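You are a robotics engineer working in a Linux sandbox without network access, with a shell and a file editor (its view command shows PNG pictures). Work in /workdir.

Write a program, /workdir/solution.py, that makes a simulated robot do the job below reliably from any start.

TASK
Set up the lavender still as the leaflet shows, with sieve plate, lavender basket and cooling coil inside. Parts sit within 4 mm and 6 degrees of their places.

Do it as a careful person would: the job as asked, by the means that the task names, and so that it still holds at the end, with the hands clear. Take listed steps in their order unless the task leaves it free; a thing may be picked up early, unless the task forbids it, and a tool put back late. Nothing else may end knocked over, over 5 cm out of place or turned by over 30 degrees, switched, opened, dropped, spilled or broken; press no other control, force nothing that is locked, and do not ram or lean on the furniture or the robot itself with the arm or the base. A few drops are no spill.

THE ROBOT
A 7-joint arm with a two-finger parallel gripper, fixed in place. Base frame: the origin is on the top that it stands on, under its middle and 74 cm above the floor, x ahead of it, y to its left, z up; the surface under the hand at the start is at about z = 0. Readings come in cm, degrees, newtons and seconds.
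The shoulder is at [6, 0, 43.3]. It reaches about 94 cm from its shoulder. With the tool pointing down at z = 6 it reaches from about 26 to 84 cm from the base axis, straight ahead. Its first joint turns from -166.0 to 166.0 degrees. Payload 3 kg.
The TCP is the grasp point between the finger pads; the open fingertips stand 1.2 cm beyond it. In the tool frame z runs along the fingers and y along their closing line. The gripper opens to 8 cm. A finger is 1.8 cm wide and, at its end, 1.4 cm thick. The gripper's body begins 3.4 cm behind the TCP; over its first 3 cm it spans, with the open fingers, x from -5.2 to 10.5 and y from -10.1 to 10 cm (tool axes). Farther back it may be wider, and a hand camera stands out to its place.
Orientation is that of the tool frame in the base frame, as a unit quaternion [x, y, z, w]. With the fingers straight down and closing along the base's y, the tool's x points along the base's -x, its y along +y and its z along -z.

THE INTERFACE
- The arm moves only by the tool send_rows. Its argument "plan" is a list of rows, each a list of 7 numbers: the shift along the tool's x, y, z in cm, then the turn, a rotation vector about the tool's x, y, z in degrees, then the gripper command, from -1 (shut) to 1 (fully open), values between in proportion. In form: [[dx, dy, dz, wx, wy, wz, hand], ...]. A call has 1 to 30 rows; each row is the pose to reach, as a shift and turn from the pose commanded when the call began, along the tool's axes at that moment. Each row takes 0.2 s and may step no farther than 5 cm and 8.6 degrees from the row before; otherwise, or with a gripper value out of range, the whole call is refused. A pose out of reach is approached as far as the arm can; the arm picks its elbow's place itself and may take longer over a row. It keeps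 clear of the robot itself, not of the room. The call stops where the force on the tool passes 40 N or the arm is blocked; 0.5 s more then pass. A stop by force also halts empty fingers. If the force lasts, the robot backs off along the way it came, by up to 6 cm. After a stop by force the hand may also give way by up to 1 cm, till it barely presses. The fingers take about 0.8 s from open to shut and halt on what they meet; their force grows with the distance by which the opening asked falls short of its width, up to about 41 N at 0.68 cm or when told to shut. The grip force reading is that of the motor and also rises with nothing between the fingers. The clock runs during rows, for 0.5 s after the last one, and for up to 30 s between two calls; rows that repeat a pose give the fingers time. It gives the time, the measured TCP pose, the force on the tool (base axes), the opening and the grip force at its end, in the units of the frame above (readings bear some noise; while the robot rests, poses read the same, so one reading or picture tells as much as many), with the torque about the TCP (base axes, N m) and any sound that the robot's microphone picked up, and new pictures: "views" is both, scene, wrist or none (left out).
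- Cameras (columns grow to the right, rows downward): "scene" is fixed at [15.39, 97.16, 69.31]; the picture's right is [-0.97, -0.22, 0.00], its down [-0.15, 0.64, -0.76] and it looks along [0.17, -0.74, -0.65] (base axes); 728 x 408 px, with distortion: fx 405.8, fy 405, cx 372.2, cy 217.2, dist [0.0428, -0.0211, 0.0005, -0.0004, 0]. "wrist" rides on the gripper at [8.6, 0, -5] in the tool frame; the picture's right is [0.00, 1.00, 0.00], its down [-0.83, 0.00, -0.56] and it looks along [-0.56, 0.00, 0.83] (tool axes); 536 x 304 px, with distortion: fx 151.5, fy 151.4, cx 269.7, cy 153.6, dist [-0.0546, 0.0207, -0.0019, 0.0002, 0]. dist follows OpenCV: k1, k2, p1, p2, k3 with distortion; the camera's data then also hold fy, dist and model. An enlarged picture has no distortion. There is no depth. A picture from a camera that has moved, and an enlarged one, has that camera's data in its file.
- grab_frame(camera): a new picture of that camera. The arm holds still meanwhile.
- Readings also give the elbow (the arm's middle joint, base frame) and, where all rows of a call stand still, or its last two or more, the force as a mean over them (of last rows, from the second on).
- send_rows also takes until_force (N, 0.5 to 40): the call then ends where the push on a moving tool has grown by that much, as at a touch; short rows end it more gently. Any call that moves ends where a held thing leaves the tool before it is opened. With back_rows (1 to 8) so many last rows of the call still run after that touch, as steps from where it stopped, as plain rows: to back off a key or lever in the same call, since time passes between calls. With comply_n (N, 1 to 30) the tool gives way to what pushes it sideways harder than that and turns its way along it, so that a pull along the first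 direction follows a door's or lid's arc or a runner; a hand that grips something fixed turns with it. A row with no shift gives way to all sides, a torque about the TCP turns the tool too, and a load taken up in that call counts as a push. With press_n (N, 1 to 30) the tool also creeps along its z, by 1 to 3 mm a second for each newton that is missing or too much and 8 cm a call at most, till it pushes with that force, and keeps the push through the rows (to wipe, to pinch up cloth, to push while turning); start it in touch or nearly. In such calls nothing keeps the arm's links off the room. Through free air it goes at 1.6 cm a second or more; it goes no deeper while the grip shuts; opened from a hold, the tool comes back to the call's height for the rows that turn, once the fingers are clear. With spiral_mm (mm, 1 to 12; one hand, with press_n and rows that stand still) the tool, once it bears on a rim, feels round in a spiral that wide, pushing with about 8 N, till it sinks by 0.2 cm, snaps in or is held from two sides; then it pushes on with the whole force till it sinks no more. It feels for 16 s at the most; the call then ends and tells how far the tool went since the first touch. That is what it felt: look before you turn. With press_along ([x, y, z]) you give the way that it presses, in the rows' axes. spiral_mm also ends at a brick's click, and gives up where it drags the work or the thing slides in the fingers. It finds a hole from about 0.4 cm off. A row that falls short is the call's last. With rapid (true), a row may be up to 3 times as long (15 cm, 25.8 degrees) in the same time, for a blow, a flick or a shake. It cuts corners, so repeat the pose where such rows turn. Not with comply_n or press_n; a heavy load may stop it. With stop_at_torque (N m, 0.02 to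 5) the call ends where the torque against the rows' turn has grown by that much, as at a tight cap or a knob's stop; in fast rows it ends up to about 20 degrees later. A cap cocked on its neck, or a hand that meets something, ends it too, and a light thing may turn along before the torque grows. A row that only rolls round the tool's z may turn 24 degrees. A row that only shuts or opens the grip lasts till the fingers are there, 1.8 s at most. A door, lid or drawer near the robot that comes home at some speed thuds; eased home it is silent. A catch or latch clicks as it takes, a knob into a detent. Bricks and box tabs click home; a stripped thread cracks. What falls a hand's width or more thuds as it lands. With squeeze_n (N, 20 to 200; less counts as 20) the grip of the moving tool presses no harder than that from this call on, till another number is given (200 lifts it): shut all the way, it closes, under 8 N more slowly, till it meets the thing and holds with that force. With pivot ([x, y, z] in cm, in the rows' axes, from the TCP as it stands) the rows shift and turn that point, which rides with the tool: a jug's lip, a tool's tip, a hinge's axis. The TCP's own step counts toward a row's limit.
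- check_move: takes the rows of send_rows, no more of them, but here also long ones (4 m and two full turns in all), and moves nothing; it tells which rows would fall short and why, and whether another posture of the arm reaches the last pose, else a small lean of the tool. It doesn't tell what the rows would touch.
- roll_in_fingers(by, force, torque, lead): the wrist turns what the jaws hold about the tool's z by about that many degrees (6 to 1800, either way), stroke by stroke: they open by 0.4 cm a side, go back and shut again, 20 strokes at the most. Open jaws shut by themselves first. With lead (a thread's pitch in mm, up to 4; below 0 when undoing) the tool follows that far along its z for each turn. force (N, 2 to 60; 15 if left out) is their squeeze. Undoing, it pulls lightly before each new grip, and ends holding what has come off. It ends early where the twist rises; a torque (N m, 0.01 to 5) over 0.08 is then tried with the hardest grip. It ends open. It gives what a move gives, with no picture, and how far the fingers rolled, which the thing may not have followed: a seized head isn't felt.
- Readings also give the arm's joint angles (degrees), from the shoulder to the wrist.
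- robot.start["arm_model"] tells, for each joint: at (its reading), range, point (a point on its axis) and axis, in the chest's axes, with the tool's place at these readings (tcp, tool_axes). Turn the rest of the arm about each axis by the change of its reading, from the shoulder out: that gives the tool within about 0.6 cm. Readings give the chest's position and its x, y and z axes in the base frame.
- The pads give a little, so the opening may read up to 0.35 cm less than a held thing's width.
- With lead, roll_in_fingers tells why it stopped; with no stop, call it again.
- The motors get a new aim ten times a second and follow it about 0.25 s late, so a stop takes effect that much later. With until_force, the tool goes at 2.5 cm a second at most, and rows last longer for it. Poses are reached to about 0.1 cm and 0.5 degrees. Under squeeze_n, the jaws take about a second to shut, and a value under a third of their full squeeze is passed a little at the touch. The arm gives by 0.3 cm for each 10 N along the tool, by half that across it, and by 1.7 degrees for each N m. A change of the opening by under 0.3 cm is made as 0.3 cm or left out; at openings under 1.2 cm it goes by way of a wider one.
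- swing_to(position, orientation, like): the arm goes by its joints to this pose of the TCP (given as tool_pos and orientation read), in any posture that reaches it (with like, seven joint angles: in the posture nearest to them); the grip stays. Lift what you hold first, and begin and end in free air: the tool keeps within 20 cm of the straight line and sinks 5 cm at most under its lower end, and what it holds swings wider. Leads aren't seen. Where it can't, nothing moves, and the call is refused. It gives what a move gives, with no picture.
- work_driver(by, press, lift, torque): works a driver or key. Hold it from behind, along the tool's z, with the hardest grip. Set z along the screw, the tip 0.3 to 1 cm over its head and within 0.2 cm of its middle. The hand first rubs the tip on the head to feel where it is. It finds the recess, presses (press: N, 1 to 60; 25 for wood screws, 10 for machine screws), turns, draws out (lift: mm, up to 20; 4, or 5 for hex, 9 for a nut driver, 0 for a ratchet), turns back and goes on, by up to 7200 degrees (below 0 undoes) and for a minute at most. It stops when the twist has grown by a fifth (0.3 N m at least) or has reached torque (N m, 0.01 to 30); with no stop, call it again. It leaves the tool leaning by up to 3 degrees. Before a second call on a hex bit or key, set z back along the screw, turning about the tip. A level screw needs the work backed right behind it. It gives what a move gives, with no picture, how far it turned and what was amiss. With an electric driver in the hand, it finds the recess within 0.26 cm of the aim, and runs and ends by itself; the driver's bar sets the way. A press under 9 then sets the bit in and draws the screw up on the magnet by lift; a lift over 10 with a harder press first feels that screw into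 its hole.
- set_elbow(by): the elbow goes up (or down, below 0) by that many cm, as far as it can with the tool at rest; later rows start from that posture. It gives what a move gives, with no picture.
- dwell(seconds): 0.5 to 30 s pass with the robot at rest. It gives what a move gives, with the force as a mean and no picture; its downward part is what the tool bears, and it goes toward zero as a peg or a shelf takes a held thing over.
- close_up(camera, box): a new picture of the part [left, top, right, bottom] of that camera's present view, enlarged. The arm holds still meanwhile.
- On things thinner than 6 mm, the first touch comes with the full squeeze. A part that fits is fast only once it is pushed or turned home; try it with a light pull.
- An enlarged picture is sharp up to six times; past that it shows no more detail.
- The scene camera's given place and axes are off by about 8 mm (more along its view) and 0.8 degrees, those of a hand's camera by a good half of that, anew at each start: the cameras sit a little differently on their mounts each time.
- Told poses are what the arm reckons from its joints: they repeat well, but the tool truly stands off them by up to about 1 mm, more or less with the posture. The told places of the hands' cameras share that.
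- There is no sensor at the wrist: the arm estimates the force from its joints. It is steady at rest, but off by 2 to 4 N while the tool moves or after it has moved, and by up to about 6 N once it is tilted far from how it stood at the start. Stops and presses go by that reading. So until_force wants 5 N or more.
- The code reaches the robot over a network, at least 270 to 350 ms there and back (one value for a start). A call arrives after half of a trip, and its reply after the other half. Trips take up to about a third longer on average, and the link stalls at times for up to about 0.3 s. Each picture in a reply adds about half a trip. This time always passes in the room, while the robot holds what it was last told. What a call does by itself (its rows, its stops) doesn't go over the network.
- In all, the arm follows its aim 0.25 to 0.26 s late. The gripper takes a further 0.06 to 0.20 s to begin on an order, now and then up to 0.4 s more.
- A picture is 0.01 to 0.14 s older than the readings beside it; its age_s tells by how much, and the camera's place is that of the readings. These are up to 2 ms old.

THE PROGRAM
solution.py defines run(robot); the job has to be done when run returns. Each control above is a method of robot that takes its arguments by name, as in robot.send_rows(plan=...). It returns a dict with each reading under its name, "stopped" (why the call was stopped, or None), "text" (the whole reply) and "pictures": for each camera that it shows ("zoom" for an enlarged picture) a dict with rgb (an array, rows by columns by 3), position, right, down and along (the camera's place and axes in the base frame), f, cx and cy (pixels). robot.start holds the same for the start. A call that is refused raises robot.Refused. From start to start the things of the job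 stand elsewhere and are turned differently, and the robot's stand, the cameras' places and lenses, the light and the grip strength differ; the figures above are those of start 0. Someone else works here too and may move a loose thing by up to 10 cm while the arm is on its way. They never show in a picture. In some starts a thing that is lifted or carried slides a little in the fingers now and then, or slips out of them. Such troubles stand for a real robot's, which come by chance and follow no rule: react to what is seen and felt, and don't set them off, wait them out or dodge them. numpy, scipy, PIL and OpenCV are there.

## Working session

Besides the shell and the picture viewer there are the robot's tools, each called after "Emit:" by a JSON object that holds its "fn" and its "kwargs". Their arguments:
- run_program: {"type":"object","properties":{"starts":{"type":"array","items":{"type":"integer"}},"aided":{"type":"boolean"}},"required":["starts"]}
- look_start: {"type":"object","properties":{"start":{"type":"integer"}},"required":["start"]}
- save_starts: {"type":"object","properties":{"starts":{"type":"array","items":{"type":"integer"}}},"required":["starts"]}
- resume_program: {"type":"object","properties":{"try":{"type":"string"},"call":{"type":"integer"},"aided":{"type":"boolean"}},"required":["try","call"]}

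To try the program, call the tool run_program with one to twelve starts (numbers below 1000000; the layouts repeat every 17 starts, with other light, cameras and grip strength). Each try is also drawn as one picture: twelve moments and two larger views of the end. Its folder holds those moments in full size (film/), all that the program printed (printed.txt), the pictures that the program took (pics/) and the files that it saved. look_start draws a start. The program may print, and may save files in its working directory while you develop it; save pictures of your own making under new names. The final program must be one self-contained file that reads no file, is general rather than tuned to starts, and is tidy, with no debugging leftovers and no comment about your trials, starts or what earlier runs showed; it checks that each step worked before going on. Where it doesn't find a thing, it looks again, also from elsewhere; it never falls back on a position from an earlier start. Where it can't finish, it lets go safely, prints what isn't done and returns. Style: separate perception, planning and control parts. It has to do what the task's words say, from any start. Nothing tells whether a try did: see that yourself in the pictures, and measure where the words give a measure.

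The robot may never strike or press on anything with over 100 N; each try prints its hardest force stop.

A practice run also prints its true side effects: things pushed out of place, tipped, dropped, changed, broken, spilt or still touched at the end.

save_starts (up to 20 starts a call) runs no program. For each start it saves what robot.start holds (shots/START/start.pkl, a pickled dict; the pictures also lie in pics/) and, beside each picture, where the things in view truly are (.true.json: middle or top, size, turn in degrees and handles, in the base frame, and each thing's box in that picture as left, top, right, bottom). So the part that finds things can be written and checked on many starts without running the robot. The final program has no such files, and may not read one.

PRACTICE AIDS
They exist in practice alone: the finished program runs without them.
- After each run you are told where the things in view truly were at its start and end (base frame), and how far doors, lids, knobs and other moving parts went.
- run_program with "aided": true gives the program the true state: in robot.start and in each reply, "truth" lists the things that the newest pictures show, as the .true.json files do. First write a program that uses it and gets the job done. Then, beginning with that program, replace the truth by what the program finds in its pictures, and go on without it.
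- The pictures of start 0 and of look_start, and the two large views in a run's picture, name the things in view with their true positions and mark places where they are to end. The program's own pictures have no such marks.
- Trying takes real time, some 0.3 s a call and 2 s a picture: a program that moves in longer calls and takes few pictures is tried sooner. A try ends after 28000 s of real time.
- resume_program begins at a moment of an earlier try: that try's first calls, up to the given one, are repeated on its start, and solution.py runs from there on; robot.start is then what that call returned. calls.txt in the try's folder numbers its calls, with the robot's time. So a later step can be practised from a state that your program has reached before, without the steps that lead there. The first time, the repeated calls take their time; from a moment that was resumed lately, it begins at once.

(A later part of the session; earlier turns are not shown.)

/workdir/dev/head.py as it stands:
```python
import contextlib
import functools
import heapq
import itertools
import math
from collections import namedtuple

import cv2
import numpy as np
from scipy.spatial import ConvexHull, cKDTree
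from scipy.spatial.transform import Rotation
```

Emit:
{"fn": "resume_program", "kwargs": {"try": "028_start21", "call": 221, "aided": true}}

```text
start 21: the program ran to its end; ended at 356 s after 4 calls; force stops 0; side effects: none; picture: runs/029_start21/film.png
truly, at the start (base frame, cm): still stand middle [41.0, -5.7, 6.7], turned 169.0 degrees; spirit burner middle [16.1, 31.6, 2.3], turned -142.0 degrees; large ring middle [23.4, 18.0, 0.5], turned -87.0 degrees; boiler middle [41.6, 19.3, 3.9], turned -75.0 degrees; sieve plate middle [21.3, 53.4, 1.2], turned 36.0 degrees; short column middle [40.2, 36.1, 3.8], turned 30.0 degrees; lavender basket middle [26.3, 30.5, 3.6], turned -95.0 degrees; onion dome middle [37.6, 53.2, 3.5], turned 164.0 degrees; funnel middle [26.2, -40.6, 1.8], turned 127.0 degrees; small ring middle [16.5, -26.8, 0.5], turned -55.0 degrees; tall cooler middle [31.2, -50.1, 5.0], turned 36.0 degrees; cooling coil middle [35.0, -25.0, 7.0], turned -90.0 degrees; swan neck middle [42.0, -32.0, 5.7], turned -90.0 degrees; thermometer middle [47.0, -30.2, 1.4], turned -88.0 degrees; oil phial middle [64.5, -14.0, 4.0], turned -70.0 degrees; parts board middle [38.5, -32.0, 2.9], turned -90.0 degrees
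truly, at the end (base frame, cm): still stand middle [41.0, -5.7, 6.7], turned 169.0 degrees; spirit burner middle [47.8, -7.0, 4.5], turned 88.0 degrees; large ring middle [47.7, -7.7, 8.5], turned 169.0 degrees; boiler middle [47.9, -7.0, 12.0], turned -118.0 degrees; short column middle [48.0, -7.0, 18.6], turned -22.0 degrees; lavender basket middle [48.1, -7.0, 20.7], turned -157.0 degrees; onion dome middle [37.6, 53.2, 3.5], turned 164.0 degrees; funnel middle [26.2, -40.6, 1.8], turned 127.0 degrees; small ring middle [16.5, -26.8, 0.5], turned -55.0 degrees; tall cooler middle [31.2, -50.1, 5.0], turned 36.0 degrees; cooling coil middle [35.0, -25.0, 7.0], turned -90.0 degrees; swan neck middle [42.0, -32.0, 5.7], turned -90.0 degrees; thermometer middle [47.0, -30.2, 1.4], turned -88.0 degrees; oil phial middle [64.5, -14.0, 4.0], turned -70.0 degrees; oil phial middle [66.5, -2.0, 4.0], turned -84.0 degrees; oil phial middle [67.5, -7.5, 4.0], turned -104.0 degrees
clock: 349.7
tool_pos: [48.14, -6.86, 23.29]
orientation: [-0.412, 0.911, 0.0, 0.003]
force: [0.2, -0.6, -1.3]
wrist_torque: [-0.02, 0.01, 0.07]
gripper_width: 1.2
grip_force: 31.7
joint angles: [-0.2, 1.9, -8.9, 151.6, 1.1, 26.2, -58.7]
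elbow: [15.21, -1.29, 74.61]
joints allow a turn about the tool's z of: [170.0, -150.0]
chest position: [-0.02, 0.01, 43.29]
chest axes: [[1.0, 0.0, 0.0], [0.0, 1.0, 0.0], [0.0, 0.0, 1.0]]
stopped in row 11: the force on the tool changed by as much as was asked; the commanded pose now lies on the row's line, as far along as the tool got
1.65 -> clock: 350.9
tool_pos: [48.14, -6.85, 23.3]
orientation: [-0.411, 0.911, -0.002, -0.001]
force: [0.1, -1.0, -1.8]
mean force: [0.14, -0.92, -1.67]
wrist_torque: [0.05, -0.02, 0.1]
gripper_width: 1.65
grip_force: 0.1
joint angles: [-0.2, 1.9, -8.9, 151.4, 0.3, 26.7, -58.0]
elbow: [15.21, -1.29, 74.61]
joints allow a turn about the tool's z of: [170.0, -150.0]
chest position: [-0.02, 0.01, 43.29]
chest axes: [[1.0, 0.0, 0.0], [0.0, 1.0, 0.0], [0.0, 0.0, 1.0]]
1.6 -> clock: 352.6
tool_pos: [48.13, -6.84, 23.3]
orientation: [-0.411, 0.911, -0.002, -0.001]
force: [-0.2, -0.8, -2.0]
mean force: [0.02, -0.91, -1.99]
wrist_torque: [0.07, 0.01, 0.1]
gripper_width: 1.58
grip_force: 0.0
joint angles: [-0.2, 1.9, -8.9, 151.5, 0.2, 26.6, -57.9]
elbow: [15.21, -1.29, 74.61]
joints allow a turn about the tool's z of: [170.0, -150.0]
chest position: [-0.02, 0.01, 43.29]
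chest axes: [[1.0, 0.0, 0.0], [0.0, 1.0, 0.0], [0.0, 0.0, 1.0]]
1.65 -> clock: 353.6
tool_pos: [48.13, -6.84, 23.3]
orientation: [-0.411, 0.911, -0.002, -0.001]
force: [-0.2, -0.8, -2.0]
mean force: [-0.23, -0.8, -2.03]
wrist_torque: [0.07, 0.0, 0.09]
gripper_width: 1.58
grip_force: 0.0
joint angles: [-0.2, 1.9, -8.9, 151.5, 0.2, 26.6, -57.9]
elbow: [15.21, -1.29, 74.61]
joints allow a turn about the tool's z of: [170.0, -150.0]
chest position: [-0.02, 0.01, 43.29]
chest axes: [[1.0, 0.0, 0.0], [0.0, 1.0, 0.0], [0.0, 0.0, 1.0]]
1.6 [0.0, -0.9, -2.7] [('short column', [48.0, -7.0, 18.6]), ('lavender basket', [48.1, -7.0, 20.7])]
```

```bash
cd /workdir && wc -l src/*.py dev/head.py && cat build.sh && cat src/i_arm.py
```

```text
    96 src/a_math.py
   108 src/b_kin.py
   207 src/c_shapes.py
   223 src/d_things.py
   210 src/e_fit.py
   340 src/f_find.py
   224 src/g_scene.py
   420 src/h_plan.py
   146 src/i_arm.py
   102 src/j_scout.py
   297 src/k_job.py
    12 dev/head.py
  2385 total
#!/bin/bash
# build.sh [extra dev file]  -> solution.py
cd /workdir; { cat dev/head.py; for f in src/*.py $1; do cat $f; echo; echo; done; } | python3 -c "
import sys,re; s=sys.stdin.read(); s=re.sub(r'\n{4,}','\n\n\n',s).rstrip('\n')+'\n'; open('solution.py','w').write(s)"
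python3 -m py_compile solution.py && wc -l solution.py
# ======================================================================
# Control: the arm and the gripper
# ======================================================================

class Trouble(Exception):
    """A step did not go as planned."""


class Blocked(Trouble):
    """The hand cannot get where it was to go."""


class Lost(Trouble):
    """The part is not where it was thought to be."""


class Slipped(Lost):
    """The held part has left the fingers."""


class Arm:
    """Moves the robot and keeps its latest readings."""

    ROW_TIME, MOST_ROWS = 0.2, 30
    SHUT = 0.12  # at a smaller opening there is nothing between the fingers
    HOP = np.array([45, 40, 45, 45, 60, 45, 100])

    def __init__(self, robot):
        self.robot, self.kinematics = robot, Kinematics(robot.start)
        self.asked, self.held_width = FULL_OPENING, None
        self.read(robot.start)

    def read(self, reply):
        self.tool = frame(reply["tool_pos"], Rotation.from_quat(reply["orientation"]).as_matrix())
        self.joints, self.opening = np.array(reply["joint angles"], float), float(reply["gripper_width"])
        self.force = np.array(reply["force"], float)
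        if self.held_width is not None and (self.opening < self.held_width - min(0.6 * self.held_width, 1.2)
                                            or "left the tool" in str(reply["stopped"])):
            self.catch()
        return reply["stopped"]

    def catch(self):
        """After a slip, shut the fingers to learn whether they still hold some of the part."""
        self.held_width = None
        self.read(self.robot.send_rows(plan=self.rows_to(self.tool, 8), views="none"))
        if self.opening < self.SHUT:
            raise Slipped("it has left the fingers")
        self.held_width = self.opening
        raise Trouble("it has slid in the fingers")

    def rows_to(self, target, count):
        """Rows that lead straight from the measured pose to the target."""
        steps = [between(np.eye(4), inverse(self.tool) @ target, (k + 1) / count) for k in range(count)]
        return [[*map(float, T[:3, 3]), *map(float, vector_of(T[:3, :3])), self.asked / 4 - 1] for T in steps]

    def slide(self, target, speed=2.5, touch=12.0):
        """Move in a straight line, in cm a second, till the push grows by `touch`. Tells whether the way was free."""
        while True:
            distance, angle = gap(self.tool, target)
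            count = max(1, math.ceil(max(distance / speed, angle / (5 * speed)) / self.ROW_TIME))
            guard = {} if touch is None else {"until_force": touch}
            if self.read(self.robot.send_rows(plan=self.rows_to(target, count)[:self.MOST_ROWS], views="none", **guard)):
                return False
            left, askew = gap(self.tool, target)
            if count <= self.MOST_ROWS:
                return left < 0.6 and askew < 2.5
            if left + askew / 5 > distance + angle / 5 - speed:
                return False

    def can_slide(self, target):
        """Ask the robot whether it would get there in a straight line."""
        return "every row is in reach" in self.robot.check_move(plan=self.rows_to(target, 1))["text"]

    def feel_in(self, force):
        """Bear down on a rim and feel round for the way in."""
        self.read(self.robot.send_rows(plan=self.rows_to(self.tool, 5), press_n=force, spiral_mm=4,
                                       press_along=(-self.tool[2, :3]).tolist(), views="none"))

    def swing(self, joints, halvings=2):
        """Go straight in the joints, in hops that the robot takes as they are."""
        hops = math.ceil(np.max(np.abs(joints - self.joints) / self.HOP) - 1e-6)
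        for posture in np.linspace(self.joints, joints, max(hops, 1) + 1)[1:]:
            self.hop(posture, halvings)

    def hop(self, joints, halvings):
        tool = self.kinematics.tool(joints)
        try:
            reply = self.robot.swing_to(position=tool[:3, 3].tolist(), like=joints.tolist(),
                                        orientation=Rotation.from_matrix(tool[:3, :3]).as_quat().tolist())
        except self.robot.Refused as refusal:
            if not halvings:
                raise Blocked(f"a swing was refused: {refusal}") from None
            self.hop((self.joints + joints) / 2, halvings - 1)
            self.hop(joints, halvings - 1)
            return
        stopped = self.read(reply)
        if stopped:
            raise Blocked(f"a swing was stopped: {stopped}")

    def fingers(self, opening, **options):
        self.asked = float(opening)
        self.read(self.robot.send_rows(plan=self.rows_to(self.tool, 1), views="none", **options))

    def open(self, opening):
        self.held_width = None
        if abs(opening - self.asked) > 0.05:
            self.fingers(opening)

    def grip(self, width, squeeze):
        """Shut the fingers; tells whether they hold something of about this width."""
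        self.fingers(0.0, squeeze_n=squeeze)
        if abs(self.opening - width) < 0.45:
            self.held_width = self.opening
        return self.held_width is not None


class Eyes:
    """Takes enlarged pictures with the hand camera."""

    SHARPNESS = 22.0  # pixels to a centimetre

    def __init__(self, robot, arm, optics):
        self.robot, self.arm, self.optics = robot, arm, optics
        picture = robot.start["pictures"]["wrist"]
        self.lens = inverse(arm.tool) @ View(picture, optics, arm.tool, arm.opening).told
        self.matrix = np.array([[picture["f"], 0, picture["cx"]], [0, picture["fy"], picture["cy"]], [0, 0, 1.0]])
        self.distortion, self.size = np.array(picture["dist"], float), np.array(picture["rgb"].shape[1::-1])

    def tile(self, middle=(0.5, 0.5), zoom=1.0):
        """The piece of the picture round `middle`, which is given in shares of its width and height."""
        corner = np.clip(np.subtract(middle, 0.5 / zoom), 0, 1 - 1 / zoom)
        box = (np.array([corner, corner + 1 / zoom]) * self.size).round().astype(int).ravel().tolist()
        picture = self.robot.close_up(camera="wrist", box=box)["pictures"]["zoom"]
        return View(picture, self.optics, self.arm.tool, self.arm.opening)

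    def on(self, points, margin=1.0):
        """A view that takes in the points with a margin."""
        seen = apply(inverse(self.arm.tool @ self.lens @ self.optics.mount), points)
        seen[:, 2] = np.maximum(seen[:, 2], np.maximum(np.abs(seen[:, 0]) / 2, np.abs(seen[:, 1]) / 1.2))
        pixels = cv2.projectPoints(seen, np.zeros(3), np.zeros(3), self.matrix, self.distortion)[0][:, 0]
        scale = self.matrix[0, 0] / np.linalg.norm(seen.mean(axis=0))
        low, high = pixels.min(axis=0) - margin * scale, pixels.max(axis=0) + margin * scale
        low, high = np.clip([low, high], 0, self.size)
        nearest = self.matrix[0, 0] / np.linalg.norm(seen, axis=1).min()
        zoom = min(self.SHARPNESS / max(scale, nearest / 1.25), *(self.size / np.maximum(high - low, 1)))
        return self.tile((low + high) / 2 / self.size, np.clip(zoom, 1, 6))
```

```bash
cd /workdir && cat src/k_job.py
```

```text
# ======================================================================
# Control: the job
# ======================================================================

class Assembler:
    """Takes the parts one by one to their seats."""

    SQUEEZE = 45.0
    MOST_STEPS = 20

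    def __init__(self, robot):
        self.scout = Scout(robot)
        self.arm, self.eyes, self.scene = self.scout.arm, self.scout.eyes, self.scout.scene
        self.grasp = self.intended = None  # how the part sits in the fingers, and how it was meant to
        self.aim = None  # the tool pose that the hand is making for
        self.parked = []
        self.way_out = []  # tool poses that lead back to free air

    def assemble(self):
        self.scout.survey()
        for part in self.scene.parts:
            try:
                self.install(part)
            except Trouble:
                self.let_go(part)
                raise
        self.inspect()

    def install(self, part):
        """Seat a part; after a mishap, look what has become of it and try anew."""
        lost, missed = part.pose is None, []
        self.scout.failed.clear()
        for _ in range(self.MOST_STEPS):
            try:
                self.back_out()
                if lost and not self.scout.find(part):
                    break
                lost = False
                if not part.seated:
                    self.step(part)
                if part.seated:
                    return
            except Trouble as trouble:
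                print(f"{part.name}: {trouble}")
                lost = lost or isinstance(trouble, Lost)
                if isinstance(trouble, Slipped):
                    self.note_fall(part)
                elif self.aim is not None:
                    if isinstance(trouble, Blocked) or any(close(self.aim, aim, 1, 12) for aim in missed):
                        self.scout.failed.append(self.aim)
                    missed.append(self.aim)
                self.aim = None
        raise Trouble(f"the {part.name} " + ("is not to be seen" if part.pose is None else "could not be seated"))

    def step(self, part):
        """Do what comes next for a part: set it down, take it, or make room for the hand."""
        if self.grasp is not None:
            self.place(part)
        elif plan := self.approach(part):
            self.pick(part, plan)
        else:
            self.nudge(part)

    def note_fall(self, part):
        """Expect a part that has left the fingers right below them."""
        part.pose, self.grasp = self.arm.tool @ inverse(self.grasp.tool), None
        seat = part.kind.spun(self.scene.seat_of(part), part.pose)
        drop = corners_of(part)[:, 2].min() - ground_under(part.middle, self.scene.things())
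        part.pose = seat if math.dist(part.pose[:2, 3], seat[:2, 3]) < 2.5 else moved(part.pose, -UP * drop)

    def back_out(self):
        while self.way_out:
            if not close(self.arm.tool, self.way_out[0], 0.15, 1.0):
                self.arm.slide(self.way_out[0], touch=20.0)
            self.way_out.pop(0)

    def creep(self, target):
        """Slide to a tool pose, and stop at a touch."""
        if not close(self.arm.tool, target, 0.06, 0.5):
            reachable = close(self.arm.tool, target, 1.0, 3.0) or self.arm.can_slide(target)
            if not (reachable and self.arm.slide(target, touch=9.0)):
                raise Blocked("the hand's way is blocked")

    # ---- picking ----

    def plan(self, part):
        """A plan that takes the part to its seat, or else to a place where it can be gripped better; or None."""
        planner, kind, depth = self.scout.planner(part), part.kind, self.scene.depth_of(part)
        goals = [(self.scene.seat_of(part), kind.depth)]
        direct = planner.transfer(kind, part.pose, depth, goals)
        if direct is None and self.parked.count(part) > 1 and self.scout.failed:
            self.scout.failed.clear()
            return self.plan(part)
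        if direct and (part in self.parked or not planner.regrasp_pays(kind, direct, goals)):
            return direct
        return planner.transfer(kind, part.pose, depth, self.parking(planner, part)) or direct

    def parking(self, planner, part):
        holes = [hole for hole in self.scene.holes_for(part.kind) if gap(hole, part.pose)[0] > 2]
        return planner.parking(part.kind, holes, part.middle)

    def approach(self, part):
        """Bring the hand over the part, planning anew as long as things there are found to have moved."""
        for _ in range(4):
            plan, near = self.plan(part), self.scene.loose_near(part, 25.0)
            if plan is None:
                return None
            before = {thing: thing.pose for thing in [part, *near]}
            self.aim = plan.pick.pose @ plan.grasp.tool
            self.arm.open(min(self.arm.asked, plan.pick.opening))
            self.scout.travel(plan.pick.joints)
            self.arm.open(plan.pick.opening)
            wide = self.eyes.tile()
            self.scene.refresh([wide], near)
            if self.scene.refit([self.eyes.on(corners_of(part), 2.0)], part) < PLAUSIBLE:
                if not self.scene.follow([wide], part):
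                    raise Lost("it is not where it was")
            elif all(thing.kind.alike(thing.pose, pose, 0.7, 6) for thing, pose in before.items()):
                return plan
        raise Trouble("things keep moving")

    def nudge(self, part):
        """Make sure that a part which cannot be taken lies as it seems to; if so, push it to a roomier place."""
        arm, seemed = self.arm, part.pose
        if not self.scout.verify(part, seemed):
            raise Lost("it is not where it was")
        if part.seated or not part.kind.alike(seemed, part.pose, 0.7, 6):
            return
        push = self.scout.planner(part).nudge(part.kind, part.pose)
        if push is None:
            self.scout.failed.clear()
            raise Trouble("there is no way to get at it")
        self.aim, seen = push.tool, part.pose
        self.scout.travel(push.joints)
        self.scene.refresh([self.eyes.tile()], [part, *self.scene.loose_near(part, 25.0)])
        if not part.kind.alike(seen, part.pose, 0.7, 6):
            raise Trouble("it has moved")
        arm.open(0.0)
        self.way_out = [moved(push.tool, push.above)]
        self.creep(push.tool)
        arm.slide(moved(push.tool, push.way), 2.0, 9.0)
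        part.pose = between(part.pose, push.outcome, gap(arm.tool, push.tool)[0] / np.linalg.norm(push.way))
        self.way_out = [moved(arm.tool, offset - unit(push.way)) for offset in (0, push.above)]
        raise Lost("it had to be pushed to where the hand has room")

    def pick(self, part, plan):
        grasp, visit, route = plan.grasp, plan.pick, plan.pick.route

        def spot(offset):
            return moved(part.kind.spun(part.pose, visit.pose) @ grasp.tool, offset)

        self.way_out = [spot(route.empty)]
        self.creep(spot(route.mouth))
        seen, views = part.pose, [self.eyes.on(corners_of(part))]
        if self.scene.search(views, part).share_in_view(part.kind, seen) > 0.5:
            if self.scene.refit(views, part) < FAINT or not part.kind.alike(seen, part.pose, 0.7, 6):
                raise Trouble("it is not under the hand")
        self.way_out = [spot(route.mouth), spot(route.empty)]
        self.creep(spot(route.mouth))
        self.creep(spot(0))
        if not self.arm.grip(grasp.width, self.SQUEEZE):
            self.arm.open(visit.opening)
            raise Lost("the fingers did not get hold of it")
        self.grasp = self.intended = grasp
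        self.way_out = [spot(route.mouth), spot(route.loaded)]
        self.back_out()

    # ---- placing ----

    def observe(self, part, supports=(), expected=0.4):
        """Measure how the part sits in the fingers, and where the things are that it is to stand on.

        Tells whether the first of those things is seen."""
        scene, tool = self.scene, self.arm.tool
        part.pose = tool @ inverse(self.grasp.tool)
        mouths = [corners[corners[:, 2] > corners[:, 2].max() - 3] for corners in map(corners_of, supports)
                  if np.ptp(corners[:, :2], axis=0).max() < 20]
        if supports:
            mouths.append(apply(scene.seat_of(part), part.kind.body.corners))
        views = [self.eyes.on(np.concatenate([corners_of(part), *mouths]))]
        find = scene.search(views, part).in_hand(part.kind, part.pose, tool, expected)
        if find.score < min(expected, PLAUSIBLE):
            wide = scene.search([self.eyes.tile()], part).swung(part.kind, part.pose, tool)
            find = simplest_of([find, wide], 0.8)
        part.pose = find.pose
        self.grasp = self.grasp._replace(tool=inverse(part.pose) @ tool)
        return all([scene.touch_up(views, thing) for thing in supports][:1])

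    def place(self, part):
        """Set the held part in its seat; where the grasp is not fit for that, put it down to take it anew."""
        regripped = abs(self.arm.opening - self.grasp.width) > 0.45
        if regripped:
            self.grasp = self.grasp._replace(width=self.arm.opening + 0.1)
        self.observe(part, expected=1.0 if regripped else 0.4)
        goals = [(self.scene.seat_of(part), part.kind.depth)]
        visit = self.scout.planner(part).placing(part.kind, goals, self.grasp_for_planning())
        if visit is None:
            self.park(part)
            return
        self.insert(part, visit, self.scene.supports(part))
        if not self.scene.sits([self.eyes.on(corners_of(part), 2.0)], part):
            raise Lost("it is not clearly seen in its seat")

    def park(self, part):
        planner = self.scout.planner(part)
        visit = planner.placing(part.kind, self.parking(planner, part), self.grasp_for_planning())
        if visit is None:
            raise Trouble("there is no place to put it")
        self.insert(part, visit, [])
        self.parked.append(part)

    def grasp_for_planning(self):
        """The grasp as it was meant, unless it has come out otherwise by more than the plans allow for."""
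        same = self.grasp.width == self.intended.width and close(self.grasp.tool, self.intended.tool, 0.35, 4)
        return self.intended if same else self.grasp

    def insert(self, part, visit, supports):
        """Carry the part to its goal, line it up at the mouth, lower it and let go."""
        arm, scene, route = self.arm, self.scene, visit.route

        def spot(offset):
            goal = scene.seat_of(part) if supports else visit.pose
            return moved(part.kind.spun(goal, visit.pose) @ self.grasp.tool, offset)

        self.aim = visit.pose @ self.grasp_for_planning().tool
        self.scout.travel(visit.joints, part, load_of(part.kind, self.grasp))
        planned = spot(0)
        if not self.observe(part, supports):
            scene.refresh([self.eyes.tile()], [scene.stand])
        if not close(planned, spot(0), 0.8, 6):
            raise Trouble("it has moved in the fingers, or its seat has")
        self.way_out = [spot(route.loaded)]
        self.creep(spot(route.loaded))
        self.creep(spot(route.mouth))
        self.way_out = [spot(route.mouth), spot(route.loaded)]
        for height in [visit.depth + 0.7] + [1.2] * (visit.depth > 3):
            for _ in range(3):
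                self.creep(spot(UP * height))
                self.observe(part, supports, 0.0)
                if close(arm.tool, spot(UP * height), 0.12, 1.5):
                    break
        self.lower(part, spot, visit.depth)
        self.way_out = [moved(arm.tool, route.mouth), moved(arm.tool, route.empty)]
        arm.open(visit.opening)
        self.grasp = None
        self.back_out()

    def lower(self, part, spot, depth):
        """Lower the part till it bears on something; if that is the rim of its seat, feel for the way in."""

        def shortfall():
            self.observe(part, expected=0.0)
            return self.arm.tool[2, 3] - spot(0)[2, 3]

        if self.arm.slide(spot(UP * -1.2), 0.8, 8.0):
            raise Blocked("nothing is felt under it")
        short, leeway = shortfall(), min(depth / 2, 0.7) or 0.7
        if short > leeway and depth:
            self.arm.feel_in(14.0)
            short = shortfall()
        if short > leeway:
            raise Trouble(f"it stopped {short:.1f} cm short of its place")

    # ---- ending ----

    def inspect(self):
        """Look the still over from all sides; a part that shows there but not in its seat no longer counts as seated."""
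        scene = self.scene
        views = self.scout.views_round(scene.named["short column"], (32, 32, 32), 14.0)
        for part in scene.parts:
            if scene.search(views, part).share_in_view(part.kind, part.pose) > 0.7:
                scene.sits(views, part)

    def let_go(self, part):
        """Put down what is held, and take the hand away."""
        with contextlib.suppress(Trouble):
            self.back_out()
            if self.grasp is not None:
                self.scout.failed.clear()
                self.park(part)
        with contextlib.suppress(Trouble):
            if self.arm.held_width is not None:
                self.way_out.insert(0, self.arm.tool)
                self.arm.slide(moved(self.arm.tool, -UP * self.arm.tool[2, 3]), touch=8.0)
                self.arm.open(min(self.arm.opening + 1.2, FULL_OPENING))
            self.back_out()
            self.arm.slide(moved(self.arm.tool, UP * 6.0))


def run(robot):
    assembler = Assembler(robot)
    try:
        assembler.assemble()
    except (Trouble, robot.Refused) as trouble:
        print(f"Stopped: {trouble}.")
    undone = [part.name for part in assembler.scene.parts if not part.seated]
    print(f"Not in place: {', '.join(undone)}." if undone else "The still is set up.")
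```

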